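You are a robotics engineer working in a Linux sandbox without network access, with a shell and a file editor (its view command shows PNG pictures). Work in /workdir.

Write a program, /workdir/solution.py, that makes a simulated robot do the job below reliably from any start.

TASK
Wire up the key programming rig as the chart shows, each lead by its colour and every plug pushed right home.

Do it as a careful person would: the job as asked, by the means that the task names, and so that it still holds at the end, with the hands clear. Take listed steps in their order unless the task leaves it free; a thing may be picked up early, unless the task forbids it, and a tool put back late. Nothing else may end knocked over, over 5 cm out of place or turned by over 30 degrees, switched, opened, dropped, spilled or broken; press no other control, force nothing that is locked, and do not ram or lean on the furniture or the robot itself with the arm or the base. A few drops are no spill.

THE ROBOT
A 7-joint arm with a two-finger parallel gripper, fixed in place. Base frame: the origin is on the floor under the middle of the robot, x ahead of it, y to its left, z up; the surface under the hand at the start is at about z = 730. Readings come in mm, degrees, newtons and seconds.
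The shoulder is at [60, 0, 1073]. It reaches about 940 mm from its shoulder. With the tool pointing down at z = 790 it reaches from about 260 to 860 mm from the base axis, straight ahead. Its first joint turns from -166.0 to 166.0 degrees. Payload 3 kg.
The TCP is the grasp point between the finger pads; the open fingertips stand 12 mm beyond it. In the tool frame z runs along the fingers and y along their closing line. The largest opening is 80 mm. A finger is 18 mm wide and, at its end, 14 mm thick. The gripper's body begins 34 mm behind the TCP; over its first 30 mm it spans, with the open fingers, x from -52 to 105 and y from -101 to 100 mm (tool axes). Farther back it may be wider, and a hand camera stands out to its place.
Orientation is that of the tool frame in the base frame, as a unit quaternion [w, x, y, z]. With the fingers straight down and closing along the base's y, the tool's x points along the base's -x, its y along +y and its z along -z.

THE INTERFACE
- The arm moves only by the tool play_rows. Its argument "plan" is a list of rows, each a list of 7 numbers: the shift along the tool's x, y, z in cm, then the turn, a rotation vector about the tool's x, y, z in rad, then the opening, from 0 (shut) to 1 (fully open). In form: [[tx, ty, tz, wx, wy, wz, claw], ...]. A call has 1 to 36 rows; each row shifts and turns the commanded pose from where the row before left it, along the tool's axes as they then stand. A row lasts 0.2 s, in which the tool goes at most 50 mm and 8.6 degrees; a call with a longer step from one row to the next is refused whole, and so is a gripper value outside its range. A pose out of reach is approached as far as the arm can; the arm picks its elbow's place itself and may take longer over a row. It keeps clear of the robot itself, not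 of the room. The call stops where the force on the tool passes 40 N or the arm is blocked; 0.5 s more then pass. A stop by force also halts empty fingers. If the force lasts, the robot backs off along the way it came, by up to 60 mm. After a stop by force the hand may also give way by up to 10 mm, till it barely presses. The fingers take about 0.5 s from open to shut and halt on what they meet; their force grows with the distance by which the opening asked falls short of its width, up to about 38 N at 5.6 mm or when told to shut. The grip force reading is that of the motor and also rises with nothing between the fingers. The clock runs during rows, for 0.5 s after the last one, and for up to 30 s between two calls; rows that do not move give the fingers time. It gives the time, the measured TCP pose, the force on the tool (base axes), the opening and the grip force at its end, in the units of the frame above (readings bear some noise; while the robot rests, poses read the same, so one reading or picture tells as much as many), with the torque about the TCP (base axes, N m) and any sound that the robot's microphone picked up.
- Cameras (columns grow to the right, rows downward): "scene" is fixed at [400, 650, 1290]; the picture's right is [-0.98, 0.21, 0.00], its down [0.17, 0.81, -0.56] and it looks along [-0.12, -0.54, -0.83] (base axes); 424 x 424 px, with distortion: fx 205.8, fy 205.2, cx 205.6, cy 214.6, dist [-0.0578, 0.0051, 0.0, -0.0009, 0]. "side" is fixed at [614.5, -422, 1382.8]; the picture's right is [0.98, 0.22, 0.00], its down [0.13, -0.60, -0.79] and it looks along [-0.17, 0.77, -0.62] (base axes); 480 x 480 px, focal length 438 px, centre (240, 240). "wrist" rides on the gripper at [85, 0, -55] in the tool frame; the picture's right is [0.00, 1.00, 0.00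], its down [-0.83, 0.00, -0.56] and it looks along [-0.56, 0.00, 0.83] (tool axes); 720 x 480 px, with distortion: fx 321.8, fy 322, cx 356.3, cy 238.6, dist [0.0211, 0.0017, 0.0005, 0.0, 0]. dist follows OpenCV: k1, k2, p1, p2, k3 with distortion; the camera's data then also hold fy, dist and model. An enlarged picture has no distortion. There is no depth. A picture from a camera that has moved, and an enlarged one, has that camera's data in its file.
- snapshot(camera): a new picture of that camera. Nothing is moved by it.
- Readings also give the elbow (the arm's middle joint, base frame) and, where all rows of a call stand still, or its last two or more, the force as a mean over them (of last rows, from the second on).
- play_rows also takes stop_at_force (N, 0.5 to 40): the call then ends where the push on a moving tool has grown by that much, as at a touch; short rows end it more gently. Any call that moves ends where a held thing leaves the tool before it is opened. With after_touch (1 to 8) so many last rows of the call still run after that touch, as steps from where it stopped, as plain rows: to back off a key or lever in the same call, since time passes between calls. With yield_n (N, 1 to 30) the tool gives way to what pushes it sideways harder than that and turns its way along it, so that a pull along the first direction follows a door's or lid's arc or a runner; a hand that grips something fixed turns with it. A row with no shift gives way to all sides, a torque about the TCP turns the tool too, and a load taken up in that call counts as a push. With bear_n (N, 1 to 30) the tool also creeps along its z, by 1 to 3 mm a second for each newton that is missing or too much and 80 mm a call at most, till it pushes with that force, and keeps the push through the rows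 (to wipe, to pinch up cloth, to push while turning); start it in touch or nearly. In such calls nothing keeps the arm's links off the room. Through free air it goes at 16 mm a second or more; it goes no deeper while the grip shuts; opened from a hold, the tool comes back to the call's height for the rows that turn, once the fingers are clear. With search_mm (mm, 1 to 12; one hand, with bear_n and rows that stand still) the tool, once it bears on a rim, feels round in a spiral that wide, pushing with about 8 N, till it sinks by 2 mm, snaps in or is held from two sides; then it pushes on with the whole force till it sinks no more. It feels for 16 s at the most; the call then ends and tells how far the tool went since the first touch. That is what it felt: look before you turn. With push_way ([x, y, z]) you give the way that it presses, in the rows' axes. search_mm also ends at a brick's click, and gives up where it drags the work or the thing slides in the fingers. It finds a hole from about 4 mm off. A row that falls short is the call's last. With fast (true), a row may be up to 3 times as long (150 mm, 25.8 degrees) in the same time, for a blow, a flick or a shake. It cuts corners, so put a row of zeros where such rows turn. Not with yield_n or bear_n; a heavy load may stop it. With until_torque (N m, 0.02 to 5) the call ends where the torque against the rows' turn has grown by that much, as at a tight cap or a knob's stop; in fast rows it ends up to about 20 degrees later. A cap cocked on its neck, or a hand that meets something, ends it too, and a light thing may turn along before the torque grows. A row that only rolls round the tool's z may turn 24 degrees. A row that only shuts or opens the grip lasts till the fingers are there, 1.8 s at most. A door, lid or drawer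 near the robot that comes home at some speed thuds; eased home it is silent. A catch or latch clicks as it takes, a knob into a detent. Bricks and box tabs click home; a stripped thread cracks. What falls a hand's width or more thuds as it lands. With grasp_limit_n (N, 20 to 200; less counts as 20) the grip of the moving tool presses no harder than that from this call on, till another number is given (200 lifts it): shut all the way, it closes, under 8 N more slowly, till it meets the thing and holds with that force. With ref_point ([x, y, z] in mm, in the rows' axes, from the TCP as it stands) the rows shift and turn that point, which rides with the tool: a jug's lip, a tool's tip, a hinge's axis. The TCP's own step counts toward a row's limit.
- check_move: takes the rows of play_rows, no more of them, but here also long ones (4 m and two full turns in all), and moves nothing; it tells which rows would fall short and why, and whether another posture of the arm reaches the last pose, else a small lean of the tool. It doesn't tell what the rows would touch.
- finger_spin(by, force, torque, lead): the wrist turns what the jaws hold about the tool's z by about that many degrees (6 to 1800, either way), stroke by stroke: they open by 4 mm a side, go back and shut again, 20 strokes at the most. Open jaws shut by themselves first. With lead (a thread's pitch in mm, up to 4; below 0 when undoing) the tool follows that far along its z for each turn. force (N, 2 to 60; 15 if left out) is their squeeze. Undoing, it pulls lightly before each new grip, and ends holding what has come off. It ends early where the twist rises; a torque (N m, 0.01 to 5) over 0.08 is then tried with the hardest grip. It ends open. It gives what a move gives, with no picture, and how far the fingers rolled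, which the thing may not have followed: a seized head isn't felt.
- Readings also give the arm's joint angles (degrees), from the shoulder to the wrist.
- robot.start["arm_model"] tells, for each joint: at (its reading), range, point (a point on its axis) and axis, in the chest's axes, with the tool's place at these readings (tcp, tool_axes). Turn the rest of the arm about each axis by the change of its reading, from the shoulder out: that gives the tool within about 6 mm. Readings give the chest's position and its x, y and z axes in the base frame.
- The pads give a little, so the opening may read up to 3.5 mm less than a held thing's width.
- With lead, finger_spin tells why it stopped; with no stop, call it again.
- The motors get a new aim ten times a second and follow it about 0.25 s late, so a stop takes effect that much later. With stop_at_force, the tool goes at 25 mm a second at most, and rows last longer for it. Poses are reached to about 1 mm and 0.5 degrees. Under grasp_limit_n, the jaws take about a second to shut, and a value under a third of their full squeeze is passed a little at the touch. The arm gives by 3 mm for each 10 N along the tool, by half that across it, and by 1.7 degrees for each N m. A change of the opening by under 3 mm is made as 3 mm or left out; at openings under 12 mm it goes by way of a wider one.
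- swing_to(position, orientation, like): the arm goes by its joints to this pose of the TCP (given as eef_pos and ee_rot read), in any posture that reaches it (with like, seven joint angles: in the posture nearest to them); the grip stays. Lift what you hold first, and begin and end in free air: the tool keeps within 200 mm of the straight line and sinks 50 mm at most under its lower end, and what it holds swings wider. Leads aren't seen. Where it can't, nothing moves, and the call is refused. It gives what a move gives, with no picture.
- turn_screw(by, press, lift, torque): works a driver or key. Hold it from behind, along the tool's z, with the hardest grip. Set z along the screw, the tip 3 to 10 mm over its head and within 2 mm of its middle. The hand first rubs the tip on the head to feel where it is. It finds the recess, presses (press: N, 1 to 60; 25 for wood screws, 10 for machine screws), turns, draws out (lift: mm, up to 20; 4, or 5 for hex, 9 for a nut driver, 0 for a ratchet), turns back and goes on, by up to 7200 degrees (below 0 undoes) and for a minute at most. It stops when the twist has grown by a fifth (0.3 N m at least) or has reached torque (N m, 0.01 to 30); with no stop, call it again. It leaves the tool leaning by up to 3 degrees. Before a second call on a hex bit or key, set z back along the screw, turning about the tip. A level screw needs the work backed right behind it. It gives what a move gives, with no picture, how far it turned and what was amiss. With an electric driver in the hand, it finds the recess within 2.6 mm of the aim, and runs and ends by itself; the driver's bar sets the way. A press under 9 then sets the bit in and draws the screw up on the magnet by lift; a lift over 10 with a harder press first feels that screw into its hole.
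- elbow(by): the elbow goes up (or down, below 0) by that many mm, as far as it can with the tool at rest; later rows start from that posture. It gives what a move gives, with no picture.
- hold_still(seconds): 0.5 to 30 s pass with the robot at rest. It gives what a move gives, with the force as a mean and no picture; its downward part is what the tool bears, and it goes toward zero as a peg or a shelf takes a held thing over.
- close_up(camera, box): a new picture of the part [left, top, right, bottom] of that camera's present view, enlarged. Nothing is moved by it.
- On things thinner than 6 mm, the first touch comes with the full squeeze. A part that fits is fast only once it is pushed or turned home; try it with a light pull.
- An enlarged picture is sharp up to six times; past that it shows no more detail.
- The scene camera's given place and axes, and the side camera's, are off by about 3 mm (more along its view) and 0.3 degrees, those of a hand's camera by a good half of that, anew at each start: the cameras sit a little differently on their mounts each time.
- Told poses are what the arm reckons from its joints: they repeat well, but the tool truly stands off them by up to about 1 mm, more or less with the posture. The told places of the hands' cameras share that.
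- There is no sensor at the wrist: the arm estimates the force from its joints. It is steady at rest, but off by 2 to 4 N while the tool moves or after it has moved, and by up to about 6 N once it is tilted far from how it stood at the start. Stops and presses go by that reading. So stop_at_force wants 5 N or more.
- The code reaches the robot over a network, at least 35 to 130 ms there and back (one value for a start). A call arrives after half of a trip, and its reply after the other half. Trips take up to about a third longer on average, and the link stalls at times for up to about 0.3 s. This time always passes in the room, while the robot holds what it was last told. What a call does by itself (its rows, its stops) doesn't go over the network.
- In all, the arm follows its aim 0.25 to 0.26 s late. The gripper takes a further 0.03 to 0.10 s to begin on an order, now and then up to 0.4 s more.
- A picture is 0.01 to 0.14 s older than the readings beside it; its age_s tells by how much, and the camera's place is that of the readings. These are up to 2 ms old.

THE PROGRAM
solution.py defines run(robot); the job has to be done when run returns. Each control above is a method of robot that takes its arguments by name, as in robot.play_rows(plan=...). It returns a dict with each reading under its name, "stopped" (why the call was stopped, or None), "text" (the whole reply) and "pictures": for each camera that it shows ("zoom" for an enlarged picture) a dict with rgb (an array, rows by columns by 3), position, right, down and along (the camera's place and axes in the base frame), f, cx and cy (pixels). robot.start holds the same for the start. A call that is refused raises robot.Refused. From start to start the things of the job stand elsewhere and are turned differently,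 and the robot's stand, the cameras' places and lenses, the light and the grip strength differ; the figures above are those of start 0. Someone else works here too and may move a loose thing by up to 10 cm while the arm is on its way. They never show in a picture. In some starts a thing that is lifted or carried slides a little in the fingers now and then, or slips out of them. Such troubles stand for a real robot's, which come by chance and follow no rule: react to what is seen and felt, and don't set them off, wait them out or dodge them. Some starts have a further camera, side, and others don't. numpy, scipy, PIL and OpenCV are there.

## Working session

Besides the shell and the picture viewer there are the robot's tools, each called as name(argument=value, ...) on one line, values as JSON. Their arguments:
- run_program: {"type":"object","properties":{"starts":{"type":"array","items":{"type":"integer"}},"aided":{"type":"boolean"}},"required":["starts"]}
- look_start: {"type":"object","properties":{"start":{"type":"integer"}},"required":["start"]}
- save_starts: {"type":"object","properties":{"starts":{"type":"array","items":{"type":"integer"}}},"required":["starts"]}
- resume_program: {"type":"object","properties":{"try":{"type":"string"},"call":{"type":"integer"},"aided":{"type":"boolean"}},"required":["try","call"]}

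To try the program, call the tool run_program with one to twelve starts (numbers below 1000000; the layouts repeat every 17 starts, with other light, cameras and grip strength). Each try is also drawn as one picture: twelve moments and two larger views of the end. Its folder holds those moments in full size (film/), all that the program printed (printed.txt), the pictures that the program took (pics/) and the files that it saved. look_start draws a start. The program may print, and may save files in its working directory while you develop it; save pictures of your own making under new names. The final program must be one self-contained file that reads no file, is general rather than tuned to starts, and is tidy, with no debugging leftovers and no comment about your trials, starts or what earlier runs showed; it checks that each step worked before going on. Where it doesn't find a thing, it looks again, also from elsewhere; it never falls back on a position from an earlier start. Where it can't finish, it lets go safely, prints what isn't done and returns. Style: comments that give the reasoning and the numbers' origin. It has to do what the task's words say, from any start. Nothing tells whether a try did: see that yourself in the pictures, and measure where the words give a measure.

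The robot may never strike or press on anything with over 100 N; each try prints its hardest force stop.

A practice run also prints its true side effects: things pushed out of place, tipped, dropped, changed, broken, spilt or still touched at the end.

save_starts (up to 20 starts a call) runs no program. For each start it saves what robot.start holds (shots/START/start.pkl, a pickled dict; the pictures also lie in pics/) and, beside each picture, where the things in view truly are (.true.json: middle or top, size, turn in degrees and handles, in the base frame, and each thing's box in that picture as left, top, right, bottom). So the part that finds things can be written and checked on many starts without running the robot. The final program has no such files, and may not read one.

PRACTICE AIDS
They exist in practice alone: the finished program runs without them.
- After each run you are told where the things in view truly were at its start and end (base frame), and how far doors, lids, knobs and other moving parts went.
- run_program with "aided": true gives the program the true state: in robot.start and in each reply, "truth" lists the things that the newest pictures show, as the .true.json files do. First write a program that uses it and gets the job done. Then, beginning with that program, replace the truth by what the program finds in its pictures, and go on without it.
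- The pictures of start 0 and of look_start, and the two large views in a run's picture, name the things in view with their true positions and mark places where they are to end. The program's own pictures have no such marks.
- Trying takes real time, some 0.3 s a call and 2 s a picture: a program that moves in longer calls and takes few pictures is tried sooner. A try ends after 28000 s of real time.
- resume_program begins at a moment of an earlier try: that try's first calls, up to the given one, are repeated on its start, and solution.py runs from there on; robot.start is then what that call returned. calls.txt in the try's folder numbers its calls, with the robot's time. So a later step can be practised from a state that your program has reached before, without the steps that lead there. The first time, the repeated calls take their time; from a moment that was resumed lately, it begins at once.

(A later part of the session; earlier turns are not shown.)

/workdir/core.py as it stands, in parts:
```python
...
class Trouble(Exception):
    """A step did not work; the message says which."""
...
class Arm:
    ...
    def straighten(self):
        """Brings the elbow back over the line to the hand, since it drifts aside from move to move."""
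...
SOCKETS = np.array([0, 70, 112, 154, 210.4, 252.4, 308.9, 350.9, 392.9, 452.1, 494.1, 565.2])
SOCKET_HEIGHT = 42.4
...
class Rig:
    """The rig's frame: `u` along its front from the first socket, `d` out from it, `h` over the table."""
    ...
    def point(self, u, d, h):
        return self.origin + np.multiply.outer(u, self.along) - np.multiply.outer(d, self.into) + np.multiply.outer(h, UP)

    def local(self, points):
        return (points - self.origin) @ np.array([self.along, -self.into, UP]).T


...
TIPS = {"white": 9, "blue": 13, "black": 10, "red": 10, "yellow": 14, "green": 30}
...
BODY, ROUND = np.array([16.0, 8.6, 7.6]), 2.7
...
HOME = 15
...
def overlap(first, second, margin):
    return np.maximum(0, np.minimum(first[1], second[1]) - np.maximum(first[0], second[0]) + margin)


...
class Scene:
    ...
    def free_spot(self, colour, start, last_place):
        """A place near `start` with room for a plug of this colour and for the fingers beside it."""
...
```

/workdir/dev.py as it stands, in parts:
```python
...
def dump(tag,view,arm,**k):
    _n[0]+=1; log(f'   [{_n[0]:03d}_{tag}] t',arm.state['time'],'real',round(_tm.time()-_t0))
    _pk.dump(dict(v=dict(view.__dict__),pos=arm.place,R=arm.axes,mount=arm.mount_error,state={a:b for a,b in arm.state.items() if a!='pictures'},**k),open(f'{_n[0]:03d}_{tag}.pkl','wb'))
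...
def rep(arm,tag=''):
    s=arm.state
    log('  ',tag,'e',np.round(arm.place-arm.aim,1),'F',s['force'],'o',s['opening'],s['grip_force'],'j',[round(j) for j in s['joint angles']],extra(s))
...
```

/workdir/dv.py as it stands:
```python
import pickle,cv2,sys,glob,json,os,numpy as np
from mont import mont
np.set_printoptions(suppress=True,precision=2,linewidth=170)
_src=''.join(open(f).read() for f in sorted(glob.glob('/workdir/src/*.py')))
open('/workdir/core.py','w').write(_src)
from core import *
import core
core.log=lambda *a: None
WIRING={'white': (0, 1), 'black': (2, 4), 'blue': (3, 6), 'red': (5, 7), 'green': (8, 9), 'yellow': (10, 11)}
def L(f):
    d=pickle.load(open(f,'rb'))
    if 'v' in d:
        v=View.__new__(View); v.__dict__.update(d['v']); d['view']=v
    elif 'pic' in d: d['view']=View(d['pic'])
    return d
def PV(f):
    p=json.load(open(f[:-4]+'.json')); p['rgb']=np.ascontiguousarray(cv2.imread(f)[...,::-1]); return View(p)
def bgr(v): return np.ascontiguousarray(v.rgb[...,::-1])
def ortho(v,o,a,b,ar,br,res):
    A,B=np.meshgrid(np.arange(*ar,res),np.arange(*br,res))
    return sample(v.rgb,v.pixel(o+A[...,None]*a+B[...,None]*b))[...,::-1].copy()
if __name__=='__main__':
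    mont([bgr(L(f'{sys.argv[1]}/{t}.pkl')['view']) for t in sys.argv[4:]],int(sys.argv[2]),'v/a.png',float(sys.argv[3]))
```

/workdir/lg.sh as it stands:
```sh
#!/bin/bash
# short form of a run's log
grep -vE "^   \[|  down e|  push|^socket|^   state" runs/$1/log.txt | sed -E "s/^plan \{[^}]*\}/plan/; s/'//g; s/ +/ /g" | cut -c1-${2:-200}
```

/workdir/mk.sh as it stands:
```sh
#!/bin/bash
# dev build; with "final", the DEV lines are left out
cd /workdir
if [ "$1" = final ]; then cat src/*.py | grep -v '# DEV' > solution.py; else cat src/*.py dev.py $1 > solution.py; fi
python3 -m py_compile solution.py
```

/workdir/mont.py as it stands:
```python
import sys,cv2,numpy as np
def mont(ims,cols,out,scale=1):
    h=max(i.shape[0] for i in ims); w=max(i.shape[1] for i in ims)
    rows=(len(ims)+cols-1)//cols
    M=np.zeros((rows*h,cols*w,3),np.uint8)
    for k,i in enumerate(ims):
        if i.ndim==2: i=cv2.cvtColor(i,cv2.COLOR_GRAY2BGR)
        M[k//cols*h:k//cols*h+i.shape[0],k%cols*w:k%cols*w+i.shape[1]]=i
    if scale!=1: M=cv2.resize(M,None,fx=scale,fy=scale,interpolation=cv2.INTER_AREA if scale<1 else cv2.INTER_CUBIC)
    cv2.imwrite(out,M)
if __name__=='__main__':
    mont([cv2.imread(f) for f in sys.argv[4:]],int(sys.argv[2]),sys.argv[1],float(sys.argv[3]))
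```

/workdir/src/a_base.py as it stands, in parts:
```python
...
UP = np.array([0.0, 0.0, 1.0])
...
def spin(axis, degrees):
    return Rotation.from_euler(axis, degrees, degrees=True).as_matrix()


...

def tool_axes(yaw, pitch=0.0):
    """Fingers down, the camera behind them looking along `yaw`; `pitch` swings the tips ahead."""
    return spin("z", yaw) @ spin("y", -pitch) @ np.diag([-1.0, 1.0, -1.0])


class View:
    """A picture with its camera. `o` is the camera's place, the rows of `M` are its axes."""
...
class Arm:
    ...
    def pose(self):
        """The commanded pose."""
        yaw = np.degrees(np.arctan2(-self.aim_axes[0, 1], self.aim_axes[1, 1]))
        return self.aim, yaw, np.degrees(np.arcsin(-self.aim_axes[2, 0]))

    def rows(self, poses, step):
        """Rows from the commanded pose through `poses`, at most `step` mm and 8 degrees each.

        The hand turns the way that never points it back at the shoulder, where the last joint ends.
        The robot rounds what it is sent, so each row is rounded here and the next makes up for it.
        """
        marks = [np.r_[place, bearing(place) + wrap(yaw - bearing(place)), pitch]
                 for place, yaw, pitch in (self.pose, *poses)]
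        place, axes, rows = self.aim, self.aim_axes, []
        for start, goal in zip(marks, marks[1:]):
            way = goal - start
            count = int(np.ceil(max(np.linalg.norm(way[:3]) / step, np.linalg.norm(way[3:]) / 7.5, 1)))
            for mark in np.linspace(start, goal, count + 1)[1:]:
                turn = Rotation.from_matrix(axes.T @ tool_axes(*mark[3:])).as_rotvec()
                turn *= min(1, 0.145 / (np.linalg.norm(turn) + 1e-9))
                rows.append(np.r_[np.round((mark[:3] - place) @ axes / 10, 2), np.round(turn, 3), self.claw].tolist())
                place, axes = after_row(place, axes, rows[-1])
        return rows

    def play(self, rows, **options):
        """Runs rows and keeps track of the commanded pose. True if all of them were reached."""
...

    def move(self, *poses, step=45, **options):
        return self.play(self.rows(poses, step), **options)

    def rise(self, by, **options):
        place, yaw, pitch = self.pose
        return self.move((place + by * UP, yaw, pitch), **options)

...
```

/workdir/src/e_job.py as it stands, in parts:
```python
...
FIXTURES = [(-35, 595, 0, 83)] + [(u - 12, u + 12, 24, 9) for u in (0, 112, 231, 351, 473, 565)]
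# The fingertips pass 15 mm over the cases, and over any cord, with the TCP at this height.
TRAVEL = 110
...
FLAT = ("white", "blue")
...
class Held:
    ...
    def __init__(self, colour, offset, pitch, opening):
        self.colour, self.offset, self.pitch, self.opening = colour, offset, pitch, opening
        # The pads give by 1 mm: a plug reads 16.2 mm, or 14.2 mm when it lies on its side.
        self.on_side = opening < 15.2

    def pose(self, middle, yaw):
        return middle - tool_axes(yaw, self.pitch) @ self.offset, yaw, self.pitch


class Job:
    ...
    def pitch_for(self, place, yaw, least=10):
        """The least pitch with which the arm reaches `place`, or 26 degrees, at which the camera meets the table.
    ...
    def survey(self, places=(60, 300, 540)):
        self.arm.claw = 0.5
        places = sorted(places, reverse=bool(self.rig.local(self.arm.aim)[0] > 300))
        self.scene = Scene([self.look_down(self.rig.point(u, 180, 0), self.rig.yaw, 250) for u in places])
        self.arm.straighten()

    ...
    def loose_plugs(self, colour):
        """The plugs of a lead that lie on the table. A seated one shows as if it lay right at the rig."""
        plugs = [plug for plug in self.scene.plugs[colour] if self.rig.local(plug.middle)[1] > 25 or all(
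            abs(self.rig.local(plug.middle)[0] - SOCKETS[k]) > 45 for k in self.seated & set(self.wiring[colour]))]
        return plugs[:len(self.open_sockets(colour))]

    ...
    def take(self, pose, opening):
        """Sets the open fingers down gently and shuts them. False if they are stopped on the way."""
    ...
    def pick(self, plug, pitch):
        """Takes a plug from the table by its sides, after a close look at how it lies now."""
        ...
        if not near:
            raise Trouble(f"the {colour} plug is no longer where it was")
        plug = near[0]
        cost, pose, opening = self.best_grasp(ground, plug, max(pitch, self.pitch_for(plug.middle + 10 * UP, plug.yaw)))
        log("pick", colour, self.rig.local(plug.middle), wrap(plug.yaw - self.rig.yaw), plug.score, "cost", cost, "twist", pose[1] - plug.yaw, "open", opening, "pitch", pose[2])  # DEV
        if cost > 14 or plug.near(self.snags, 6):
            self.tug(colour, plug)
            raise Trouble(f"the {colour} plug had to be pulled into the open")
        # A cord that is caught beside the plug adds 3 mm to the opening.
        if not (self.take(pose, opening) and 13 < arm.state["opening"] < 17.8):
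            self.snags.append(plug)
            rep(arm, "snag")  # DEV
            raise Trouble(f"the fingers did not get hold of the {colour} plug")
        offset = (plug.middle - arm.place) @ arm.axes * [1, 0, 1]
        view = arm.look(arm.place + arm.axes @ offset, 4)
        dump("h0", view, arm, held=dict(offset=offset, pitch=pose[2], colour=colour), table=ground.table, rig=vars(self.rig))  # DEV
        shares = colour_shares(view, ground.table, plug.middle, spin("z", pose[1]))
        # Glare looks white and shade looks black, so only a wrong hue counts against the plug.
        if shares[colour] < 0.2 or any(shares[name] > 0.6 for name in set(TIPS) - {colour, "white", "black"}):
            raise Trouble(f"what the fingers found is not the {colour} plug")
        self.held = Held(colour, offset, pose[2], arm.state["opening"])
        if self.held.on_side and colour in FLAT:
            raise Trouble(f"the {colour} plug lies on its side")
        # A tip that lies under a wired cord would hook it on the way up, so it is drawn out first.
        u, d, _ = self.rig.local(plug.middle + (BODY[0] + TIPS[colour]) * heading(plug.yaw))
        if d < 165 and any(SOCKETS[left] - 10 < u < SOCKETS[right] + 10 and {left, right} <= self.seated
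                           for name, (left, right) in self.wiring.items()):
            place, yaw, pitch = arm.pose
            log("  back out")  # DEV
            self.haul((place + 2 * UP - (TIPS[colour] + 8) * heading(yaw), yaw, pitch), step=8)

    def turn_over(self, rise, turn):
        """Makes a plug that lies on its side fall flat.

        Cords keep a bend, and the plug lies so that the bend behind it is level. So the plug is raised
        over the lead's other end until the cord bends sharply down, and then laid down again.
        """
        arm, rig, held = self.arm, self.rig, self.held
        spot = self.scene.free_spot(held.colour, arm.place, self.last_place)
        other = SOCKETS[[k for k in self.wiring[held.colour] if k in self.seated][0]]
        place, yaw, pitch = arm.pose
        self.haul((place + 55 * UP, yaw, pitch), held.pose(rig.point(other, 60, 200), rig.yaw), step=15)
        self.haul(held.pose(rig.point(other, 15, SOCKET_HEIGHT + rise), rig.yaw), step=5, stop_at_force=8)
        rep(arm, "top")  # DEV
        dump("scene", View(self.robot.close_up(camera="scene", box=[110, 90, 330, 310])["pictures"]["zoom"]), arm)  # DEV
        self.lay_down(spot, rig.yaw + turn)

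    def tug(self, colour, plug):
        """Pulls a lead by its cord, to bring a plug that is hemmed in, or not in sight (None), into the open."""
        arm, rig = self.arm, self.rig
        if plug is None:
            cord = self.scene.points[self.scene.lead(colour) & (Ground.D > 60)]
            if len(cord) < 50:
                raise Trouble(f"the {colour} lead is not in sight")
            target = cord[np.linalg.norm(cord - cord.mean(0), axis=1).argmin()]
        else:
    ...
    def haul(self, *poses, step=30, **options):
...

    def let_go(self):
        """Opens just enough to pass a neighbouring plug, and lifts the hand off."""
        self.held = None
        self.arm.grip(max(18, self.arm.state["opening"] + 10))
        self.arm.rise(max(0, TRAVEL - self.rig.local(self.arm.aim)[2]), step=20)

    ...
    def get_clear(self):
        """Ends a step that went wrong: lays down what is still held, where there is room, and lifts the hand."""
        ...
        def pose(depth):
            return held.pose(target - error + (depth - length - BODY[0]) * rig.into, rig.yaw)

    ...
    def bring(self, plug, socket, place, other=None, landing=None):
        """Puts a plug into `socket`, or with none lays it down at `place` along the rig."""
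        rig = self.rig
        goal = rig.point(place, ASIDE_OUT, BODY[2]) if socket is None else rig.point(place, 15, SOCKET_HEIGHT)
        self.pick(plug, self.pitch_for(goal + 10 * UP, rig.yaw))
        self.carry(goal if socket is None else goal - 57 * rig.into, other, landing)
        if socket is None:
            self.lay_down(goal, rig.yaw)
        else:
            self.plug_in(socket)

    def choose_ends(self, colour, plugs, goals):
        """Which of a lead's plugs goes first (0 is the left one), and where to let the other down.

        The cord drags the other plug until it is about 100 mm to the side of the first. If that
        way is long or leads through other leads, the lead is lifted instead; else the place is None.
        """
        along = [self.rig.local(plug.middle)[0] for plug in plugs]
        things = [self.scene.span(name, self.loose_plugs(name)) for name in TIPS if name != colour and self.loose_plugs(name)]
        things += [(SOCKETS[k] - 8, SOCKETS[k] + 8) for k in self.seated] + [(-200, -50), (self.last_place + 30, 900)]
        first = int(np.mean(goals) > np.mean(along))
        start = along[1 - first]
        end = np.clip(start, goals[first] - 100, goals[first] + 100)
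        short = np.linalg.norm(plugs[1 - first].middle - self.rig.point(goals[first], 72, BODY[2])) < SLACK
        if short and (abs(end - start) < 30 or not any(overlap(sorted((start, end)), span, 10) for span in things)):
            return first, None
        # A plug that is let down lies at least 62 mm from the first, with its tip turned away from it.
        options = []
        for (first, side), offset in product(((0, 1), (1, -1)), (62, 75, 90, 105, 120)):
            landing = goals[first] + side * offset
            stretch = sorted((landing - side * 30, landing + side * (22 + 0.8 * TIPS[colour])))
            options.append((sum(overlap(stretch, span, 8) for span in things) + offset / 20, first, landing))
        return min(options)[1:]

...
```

View /workdir/v/a.png

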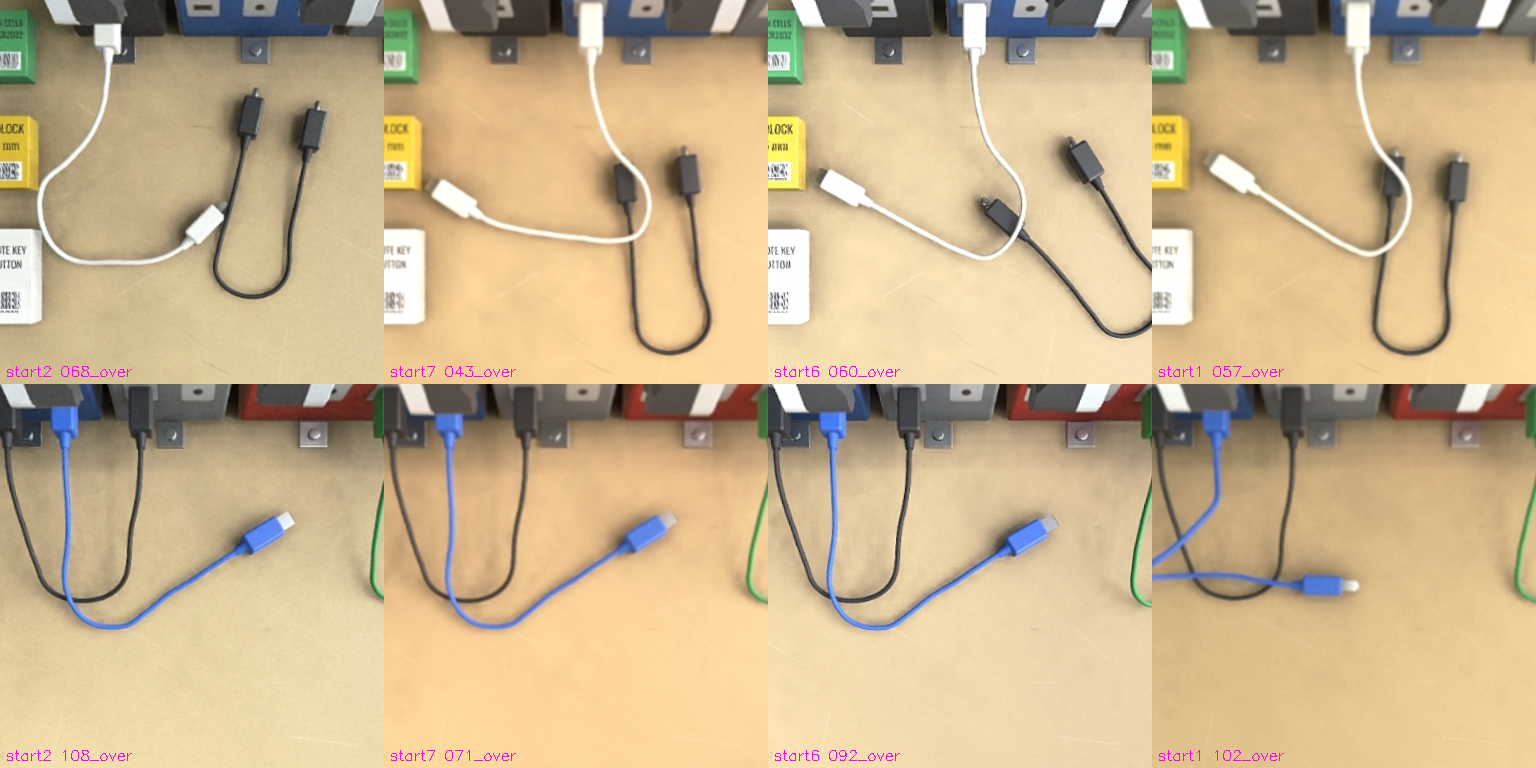

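```bash
cd /workdir && python3 - <<'E'
import re
p='src/a_base.py'; s=open(p).read()
s=s.replace('''def tool_axes(yaw, pitch=0.0):
    """Fingers down, the camera behind them looking along `yaw`; `pitch` swings the tips ahead."""
    return spin("z", yaw) @ spin("y", -pitch) @ np.diag([-1.0, 1.0, -1.0])''','''def tool_axes(yaw, pitch, lean=0.0):
    """Fingers down, the camera behind them looking along `yaw`; `pitch` swings the tips ahead, `lean` to the left."""
    return spin("z", yaw) @ spin("x", lean) @ spin("y", -pitch) @ np.diag([-1.0, 1.0, -1.0])''')
s=s.replace('''        return self.aim, yaw, np.degrees(np.arcsin(-self.aim_axes[2, 0]))''','''        return self.aim, yaw, np.degrees(np.arctan2(-self.aim_axes[2, 0], -self.aim_axes[2, 2]))''')
s=s.replace('''    def rows(self, poses, step):
        """Rows from the commanded pose through `poses`, at most `step` mm and 8 degrees each.
''','''    def rows(self, poses, step, lean):
        """Rows from the commanded pose through `poses`, at most `step` mm and 8 degrees each.
''')
s=s.replace('''axes.T @ tool_axes(*mark[3:])).as_rotvec()''','''axes.T @ tool_axes(*mark[3:], lean)).as_rotvec()''')
s=s.replace('''    def move(self, *poses, step=45, **options):
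        return self.play(self.rows(poses, step), **options)''','''    def move(self, *poses, step=45, lean=0, **options):
        return self.play(self.rows(poses, step, lean), **options)''')
open(p,'w').write(s)
p='src/e_job.py'; s=open(p).read()
a=s.index('    def turn_over('); b=s.index('    def tug(')
s=s[:a]+'''    def turn_over(self, other, LEAN=30, H=35, RISE=260):
        """Makes a plug that lies on its side fall flat. The lead's other plug is at `other`.

        Cords keep a bend, and a plug lies so that the bend behind it is level. So the plug is raised
        until its cord bends sharply down, and laid down with the fingers leaning toward the other
        plug, which keeps that bend. A lean of 30 degrees leaves the hand's body 5 mm over the table.
        """
        arm, rig, held = self.arm, self.rig, self.held
        side = 1 if (arm.place - other) @ rig.along > 0 else -1
        spot = self.scene.free_spot(held.colour, other + 130 * side * rig.along - 185 * rig.into, self.last_place)
        way = np.degrees(np.arctan2(*(spot - other)[1::-1]))
        place, yaw, pitch = arm.pose
        self.haul((place + 55 * UP, yaw, pitch), held.pose(other - 45 * rig.into + 160 * UP, rig.yaw), step=15)
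        self.haul(held.pose(other + RISE * UP, rig.yaw), step=5, stop_at_force=8)
        rep(arm, "top")  # DEV
        self.haul(*[(point, way + 90 * side, pitch) for point in ((other + spot) / 2 + 160 * UP, spot + (H - BODY[2]) * UP)],
                  step=12, lean=LEAN * side)
        rep(arm, "leaning")  # DEV
        dump("scene", View(self.robot.close_up(camera="scene", box=[110, 90, 330, 310])["pictures"]["zoom"]), arm)  # DEV
        self.let_go(LEAN * side)

'''+s[b:]
s=s.replace('''    def let_go(self):''','''    def let_go(self, lean=0):''')
s=s.replace('''self.arm.rise(max(0, TRAVEL - self.rig.local(self.arm.aim)[2]), step=20)''','''self.arm.rise(max(0, TRAVEL - self.rig.local(self.arm.aim)[2]), step=20, lean=lean)''')
s=s.replace('''        # The pads give by 1 mm: a plug reads 16.2 mm, or 14.2 mm when it lies on its side.
        self.on_side = opening < 15.2''','''        # The pads give by 1 mm: a plug reads 16.2 mm, 14.2 mm on its side and up to 21 mm from edge to edge.
        self.on_side, self.on_edge = opening < 15.2, opening > 17.8''')
s=s.replace('''13 < arm.state["opening"] < 17.8):''','''13 < arm.state["opening"] < 22.5):''')
s=s.replace('''        if self.held.on_side and colour in FLAT:''','''        if self.held.on_edge or self.held.on_side and colour in FLAT:''')
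open(p,'w').write(s)
E
cat > x_roll.py <<'E'


def run(robot):
    job = Job(robot); arm = job.arm
    if abs(robot.start["time"] - T2) < 200 :
        job.rig = rig = Rig(np.array([279.4, 564.6, 729.9]), 45.05); arm.mount_error = np.array([0.5, -1.9, 0.8]); c, k, o = "white", 1, 0
    else:
        job.rig = rig = Rig(np.array([386, 530.8, 730]), 45.0); arm.mount_error = np.array([0.2, -0.5, -0.8]); c, k, o = "blue", 6, 3
    job.last_place = 715
    job.wiring = {'white': (0, 1), 'black': (2, 4), 'blue': (3, 6), 'red': (5, 7), 'green': (8, 9), 'yellow': (10, 11)}
    job.seated = set(range(12)) - {k}
    for n in range(3):
        job.survey([60 if k == 1 else 250])
        try:
            job.bring(job.loose_plugs(c)[0], k, SOCKETS[k])
            print("seated"); return
        except Trouble as t:
            print(t, arm.state["opening"])
            if "side" in str(t): job.turn_over(rig.point(SOCKETS[o], HOME, SOCKET_HEIGHT))
            else: job.get_clear()
E
grep -E "^(658|334) " runs/017_start2/calls.txt; grep -E "^568 " runs/017_start1/calls.txt; sed -i 's/abs(robot.start\["time"\] - T2) < 200 /robot.start["time"] > 900/' x_roll.py; ./mk.sh x_roll.py
```

```text
334 472.2 s snapshot
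658 902.7 s snapshot
568 832.7 s snapshot
```

resume_program(try="017_start2", call=658, aided=true)

```text
start 2: the program ran to its end; ended at 965 s after 40 calls; force stops 0; side effects: none; picture: runs/023_start2/film.png
truly, at the start (base frame, mm): green lead middle [124.0, 455.0, 733.0]; green plug middle [195.0, 533.0, 737.0], turned -58.0 degrees; green plug middle [223.0, 489.0, 737.0], turned -58.0 degrees; black lead middle [245.0, 370.0, 734.0]; black plug middle [307.0, 441.0, 737.0], turned -57.0 degrees; black plug middle [335.0, 398.0, 737.0], turned -57.0 degrees; white lead middle [315.0, 258.0, 735.0]; white plug middle [351.0, 346.0, 737.0], turned -39.0 degrees; white plug middle [392.0, 313.0, 737.0], turned -38.0 degrees; yellow lead middle [383.0, 253.0, 734.0]; yellow plug middle [462.0, 309.0, 737.0], turned -70.0 degrees; yellow plug middle [480.0, 260.0, 737.0], turned -70.0 degrees; blue lead middle [446.0, 151.0, 734.0]; blue plug middle [514.0, 220.0, 737.0], turned -60.0 degrees; blue plug middle [540.0, 176.0, 737.0], turned -60.0 degrees; red lead middle [469.0, 1.0, 733.0]
truly, at the end (base frame, mm): green lead middle [509.0, 192.0, 751.0]; green plug middle [554.0, 285.0, 772.0], turned -45.0 degrees; green plug middle [596.0, 243.0, 772.0], turned -45.0 degrees; black lead middle [321.0, 379.0, 755.0]; black plug middle [348.0, 476.0, 772.0], turned -45.0 degrees; black plug middle [418.0, 406.0, 772.0], turned -45.0 degrees; white lead middle [224.0, 486.0, 796.0]; white plug middle [268.0, 555.0, 772.0], turned -46.0 degrees; white plug middle [318.0, 506.0, 772.0], turned 135.0 degrees; yellow lead middle [592.0, 179.0, 791.0]; yellow plug middle [620.0, 207.0, 772.0], turned -45.0 degrees; yellow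 plug middle [670.0, 157.0, 772.0], turned -46.0 degrees; blue lead middle [374.0, 333.0, 757.0]; blue plug middle [379.0, 447.0, 772.0], turned -44.0 degrees; blue plug middle [488.0, 338.0, 772.0], turned -45.0 degrees; red lead middle [420.0, 280.0, 754.0]
the white plug lies on its side 15.1
seated
```

resume_program(try="017_start1", call=568, aided=true)

```text
start 1: the program ran to its end; ended at 929 s after 56 calls; force stops 0; side effects: none; picture: runs/024_start1/film.png
truly, at the start (base frame, mm): green lead middle [261.0, 394.0, 734.0]; green plug middle [331.0, 472.0, 737.0], turned -56.0 degrees; green plug middle [360.0, 429.0, 737.0], turned -56.0 degrees; black lead middle [321.0, 298.0, 734.0]; black plug middle [374.0, 376.0, 737.0], turned -50.0 degrees; black plug middle [407.0, 337.0, 737.0], turned -50.0 degrees; white lead middle [387.0, 207.0, 734.0]; white plug middle [437.0, 287.0, 737.0], turned -48.0 degrees; white plug middle [472.0, 248.0, 737.0], turned -48.0 degrees; yellow lead middle [515.0, 212.0, 734.0]; yellow plug middle [529.0, 297.0, 737.0], turned -76.0 degrees; yellow plug middle [541.0, 246.0, 737.0], turned -76.0 degrees; blue lead middle [528.0, 158.0, 734.0]; blue plug middle [604.0, 219.0, 738.0], turned -66.0 degrees; blue plug middle [625.0, 171.0, 737.0], turned -66.0 degrees; red lead middle [625.0, -39.0, 734.0]
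truly, at the end (base frame, mm): green lead middle [612.0, 159.0, 752.0]; green plug middle [660.0, 249.0, 772.0], turned -45.0 degrees; green plug middle [702.0, 208.0, 772.0], turned -45.0 degrees; black lead middle [427.0, 344.0, 755.0]; black plug middle [454.0, 441.0, 772.0], turned -45.0 degrees; black plug middle [524.0, 371.0, 772.0], turned -45.0 degrees; white lead middle [338.0, 434.0, 752.0]; white plug middle [374.0, 520.0, 772.0], turned -45.0 degrees; white plug middle [424.0, 470.0, 772.0], turned -45.0 degrees; yellow lead middle [750.0, 80.0, 752.0]; yellow plug middle [726.0, 172.0, 772.0], turned -45.0 degrees; yellow plug middle [776.0, 122.0, 772.0], turned -45.0 degrees; blue lead middle [483.0, 308.0, 784.0]; blue plug middle [485.0, 412.0, 772.0], turned 136.0 degrees; blue plug middle [595.0, 303.0, 772.0], turned 135.0 degrees; red lead middle [527.0, 246.0, 752.0]
the blue plug lies on its side 14.3
the blue plug lies on its side 20.8
seated
```

```bash
cd /workdir && for r in 023_start2 024_start1; do ./lg.sh $r 170 | grep -vE "swing e|resync|^held"; done; cat > t31.py <<'E'
from dv import *
ims=[]
for r in sys.argv[1:]:
    for f in sorted(glob.glob(f'runs/{r}/*.pkl')):
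        if any(t in f for t in ('over','scene','near')):
            im=cv2.resize(bgr(L(f)['view']),(480,320)); cv2.putText(im,r[4:]+' '+os.path.basename(f)[:-4],(5,310),0,.6,(255,0,255),2); ims.append(im)
mont(ims[:15],5,'v/a.png',.7)
E
python3 t31.py 023_start2 024_start1
```

```text
pick white [ 58.3 202.9 7.6] -43.05 1.0 cost 0.0 twist 0.0 open 27.2 pitch 10
 top e [ 0.2 -0. -0.9] F [-0.4, 1.0, -3.9] o 15.1 31.8 j [72, 4, -2, 120, -6, 46, 29] []
 leaning e [ 0.4 0. -0.2] F [-0.2, -0.8, 1.0] o 15.1 31.5 j [128, 32, -49, 152, 158, 25, -56] []
pick white [120. 196.2 7.6] -25.05 1.0 cost 0.0 twist 0.0 open 27.2 pitch 10
pick blue [230.6 136.6 7.6] -64.0 1.0 cost 0.0 twist 0.0 open 27.2 pitch 10
 top e [ 0.1 -0.6 -0.7] F [0.0, -1.8, -5.5] o 14.3 40.9 j [40, 4, 4, 122, 0, 45, -1] [stops so far: 1, the hardest at 40 N]
 leaning e [ 0.7 -0.6 -0.1] F [1.0, -0.3, 0.8] o 14.3 40.9 j [30, 23, -3, 143, 124, 22, -82] [stops so far: 1, the hardest at 40 N]
pick blue [279.2 191.2 7.6] -53.0 0.97 cost 0.0 twist 0.0 open 27.2 pitch 10
 top e [ 0.1 0.5 -1.1] F [0.3, -2.3, -5.2] o 20.8 40.7 j [36, 4, 8, 121, -1, 45, 0] [stops so far: 1, the hardest at 40 N]
 leaning e [ 0.7 -0.1 0.4] F [0.7, -1.2, -0.1] o 20.8 40.6 j [17, 24, 2, 140, 101, 24, -76] [stops so far: 1, the hardest at 40 N]
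pick blue [230.3 175.7 7.6] -30.0 1.0 cost 0.0 twist 0.0 open 27.2 pitch 10
 back out
```

View /workdir/v/a.png

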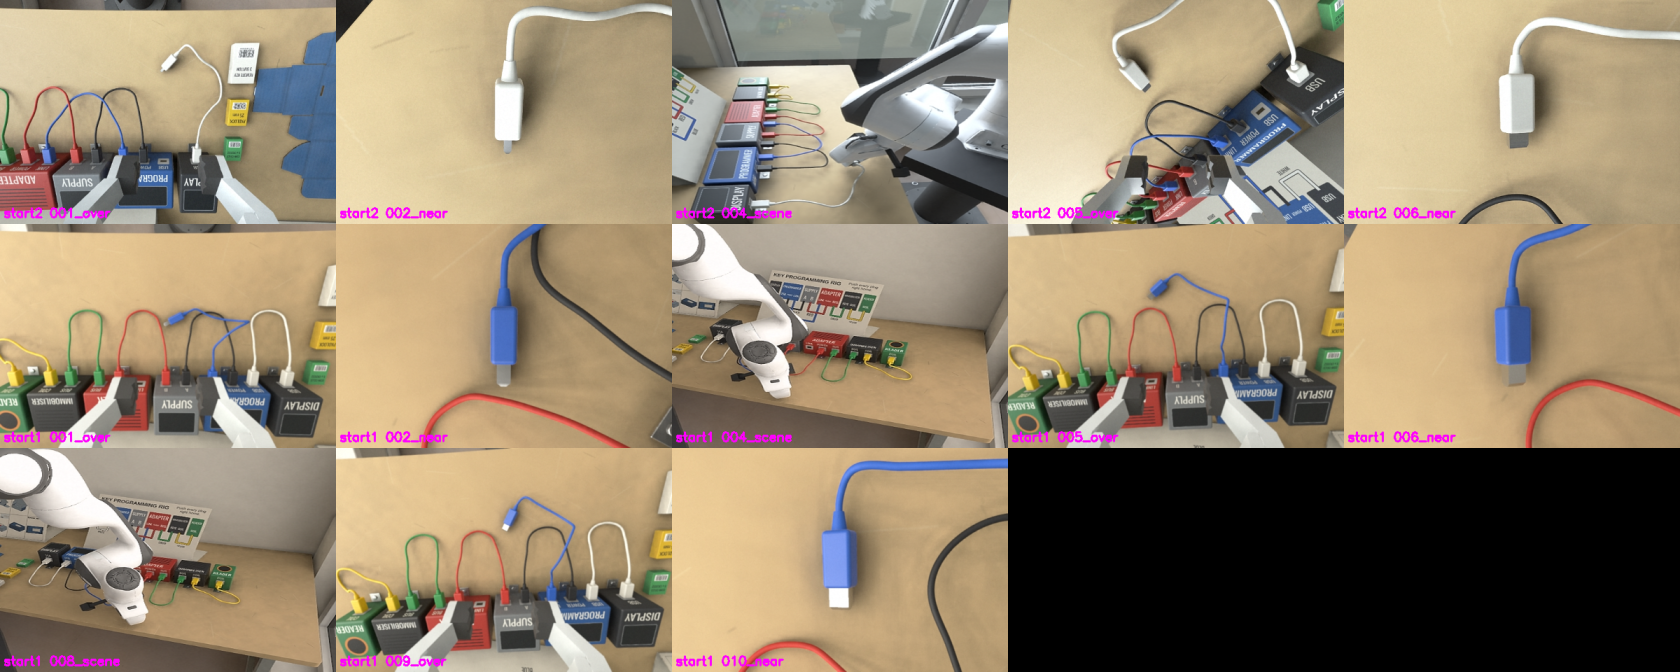

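```bash
cd /workdir && grep -h " snag e" runs/*/log.txt | grep -o " o [0-9.]* [0-9.]*" | sort -k2 -n | tr '\n' ';'; echo; grep -h -B3 " snag e" runs/01[0-7]*/log.txt | grep -E "^pick|snag" | cut -c1-110 | tail -24
```

```text
 o 18.3 0.1; o 18.7 0.0; o 18.7 0.0; o 21.2 32.0; o 21.4 5.7; o 21.6 31.7; o 26.8 0.0; o 27.1 0.0; o 27.3 0.0; o 27.3 0.1; o 40.3 0.3;
pick white [113.5 156.2   7.6] -59.06 0.7 cost 5.45 twist 30.0 open 40.25 pitch 10
   snag e [0. 0. 0.] F [2.9, -0.3, -0.9] o 40.3 0.3 j [74, 25, -22, 152, -46, -4, 86] ["stopped in row 9: the 
pick yellow [653.9  99.2   7.6] -58.97 0.99 cost 0.0 twist 0.0 open 27.2 pitch 10
   snag e [3.1 0.8 1.3] F [-0.2, -0.1, 0.8] o 27.3 0.1 j [41, 42, -34, 116, 45, 25, -12] []
pick yellow [655.5 120.2   7.6] -60.97 0.95 cost 0.0 twist 0.0 open 27.2 pitch 10
   snag e [3.1 0.6 0.6] F [-0.4, 0.5, 0.9] o 26.8 0.0 j [34, 38, -29, 120, 38, 20, -8] []
   snag e [3.3 1.1 1.6] F [-1.4, -0.4, -0.5] o 18.7 0.0 j [36, 36, -30, 123, 37, 26, -5] []
pick yellow [644.1 139.3   7.6] -52.97 1.0 cost 0.0 twist 0.0 open 27.2 pitch 10
   snag e [ 2.9  1.7 -0. ] F [-0.7, 0.9, 1.3] o 27.3 0.0 j [15, 31, -12, 127, 17, 13, -2] []
   snag e [ 3.1  1.1 -0. ] F [0.5, -0.3, 1.6] o 18.3 0.1 j [15, 28, -11, 130, 14, 18, -2] []
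pick blue [311.4 124.6   7.6] 56.0 1.0 cost 0.0 twist 0.0 open 27.2 pitch 10
   snag e [0. 0. 0.] F [-0.1, -2.6, 1.2] o 21.4 5.7 j [7, 32, 16, 134, 7, 13, -87] ['stops so far: 1, the hard
   snag e [0. 0. 0.] F [1.1, -1.8, 2.7] o 18.7 0.0 j [17, 31, 5, 134, 6, 14, -88] ['stops so far: 1, the harde
pick red [603.7  96.5   7.6] 1.0 0.98 cost 0.46 twist 0.0 open 27.2 pitch 10
   snag e [0. 0. 0.] F [0.8, -0.6, 2.5] o 27.1 0.0 j [0, 48, 3, 99, 11, 27, -54] ['stops so far: 1, the hardes
```

```bash
cd /workdir && python3 - <<'E'
p='src/e_job.py'; s=open(p).read()
a=s.index('    def turn_over('); b=s.index('    def tug(')
s=s[:a]+'''    def turn_over(self):
        """Makes the held plug, which was not lying flat, fall flat.

        Cords keep a bend, and a plug lies so that the bend behind it is level. So the plug is raised
        over the lead's other end until its cord bends sharply down (260 mm leave a little slack), and
        is laid down with the fingers leaning toward that end, which keeps the bend. At 35 mm over
        the table a lean of 30 degrees leaves the hand's body clear.
        """
        arm, rig, held = self.arm, self.rig, self.held
        ends = [rig.point(SOCKETS[k], HOME, SOCKET_HEIGHT) for k in self.seated & set(self.wiring[held.colour])]
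        other = max(ends or [plug.middle for plug in self.loose_plugs(held.colour)], key=lambda end: np.linalg.norm(end - arm.place))
        side = 1 if (arm.place - other) @ rig.along > 0 else -1
        spot = self.scene.free_spot(held.colour, rig.point(rig.local(other)[0] + 130 * side, 200, 0), self.last_place)
        yaw = np.degrees(np.arctan2(*(spot - other)[1::-1])) + 90 * side
        place, old_yaw, pitch = arm.pose
        self.haul((place + 55 * UP, old_yaw, pitch), held.pose(other - 45 * rig.into + 160 * UP, rig.yaw),
                  held.pose(other + 260 * UP, rig.yaw), step=8, stop_at_force=9)
        rep(arm, "top")  # DEV
        self.haul(((other + spot) / 2 + 160 * UP, yaw, pitch), (spot + (35 - BODY[2]) * UP, yaw, pitch), step=12, lean=30 * side)
        rep(arm, "leaning")  # DEV
        self.let_go(30 * side)
        arm.rise(100, step=20)
        arm.straighten()

'''+s[b:]
s=s.replace('''        # The pads give by 1 mm: a plug reads 16.2 mm, 14.2 mm on its side and up to 21 mm from edge to edge.
        self.on_side, self.on_edge = opening < 15.2, opening > 17.8''','''        # The pads give by 1 mm: a plug reads 16.2 mm, 14.2 mm on its side and 21 mm from edge to edge.
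        self.on_side = opening < 15.2
        self.fits = opening < 17.8 and not (self.on_side and colour in FLAT)''')
s=s.replace('''        # A cord that is caught beside the plug adds 3 mm to the opening.
        if not (self.take(pose, opening) and 13 < arm.state["opening"] < 22.5):''','''        # With a cord caught beside it, a plug reads about 19 mm.
        if not (self.take(pose, opening) and 13 < arm.state["opening"] < 22.5) or 17.8 < arm.state["opening"] < 20.2:''')
s=s.replace('''        # Glare looks white and shade looks black, so only a wrong hue counts against the plug.
        if shares[colour] < 0.2 or any(shares[name] > 0.6 for name in set(TIPS) - {colour, "white", "black"}):''','''        # Glare and shade blur white and black, so only the hues count.
        hues = set(TIPS) - {"white", "black"}
        if (colour in hues and shares[colour] < 0.2) or any(shares[name] > 0.6 for name in hues - {colour}):''')
s=s.replace('''        if self.held.on_edge or self.held.on_side and colour in FLAT:
            raise Trouble(f"the {colour} plug lies on its side")
''','')
s=s.replace('''        self.pick(plug, self.pitch_for(goal + 10 * UP, rig.yaw))
''','''        self.pick(plug, self.pitch_for(goal + 10 * UP, rig.yaw))
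        if not self.held.fits:
            self.turn_over()
            raise Trouble(f"the {plug.colour} plug had to be turned over")
''')
s=s.replace('''        # A plug that is let down lies at least 62 mm from the first, with its tip turned away from it.
''','''        # A plug that is let down lies at least 62 mm from the first, with its tip turned away from it.
        # The cord swings out 65 mm to the other side, and would twist the plug if it met the boxes there.
''')
s=s.replace('''            options.append((sum(overlap(stretch, span, 8) for span in things) + offset / 20, first, landing))''','''            twists = 100 * (goals[first] - side * 65 < BOXES)
            options.append((sum(overlap(stretch, span, 8) for span in things) + twists + offset / 20, first, landing))''')
s=s.replace("[(-200, -50), (self.last_place + 30, 900)]","[(-200, BOXES), (self.last_place + 30, 900)]")
s=s.replace('''# The fingertips pass 15 mm''','''# Boxes of parts stand on the table from 15 mm to the left of this place on.
BOXES = -50
# The fingertips pass 15 mm''')
open(p,'w').write(s)
E
./mk.sh
```

```text
(no output)
```

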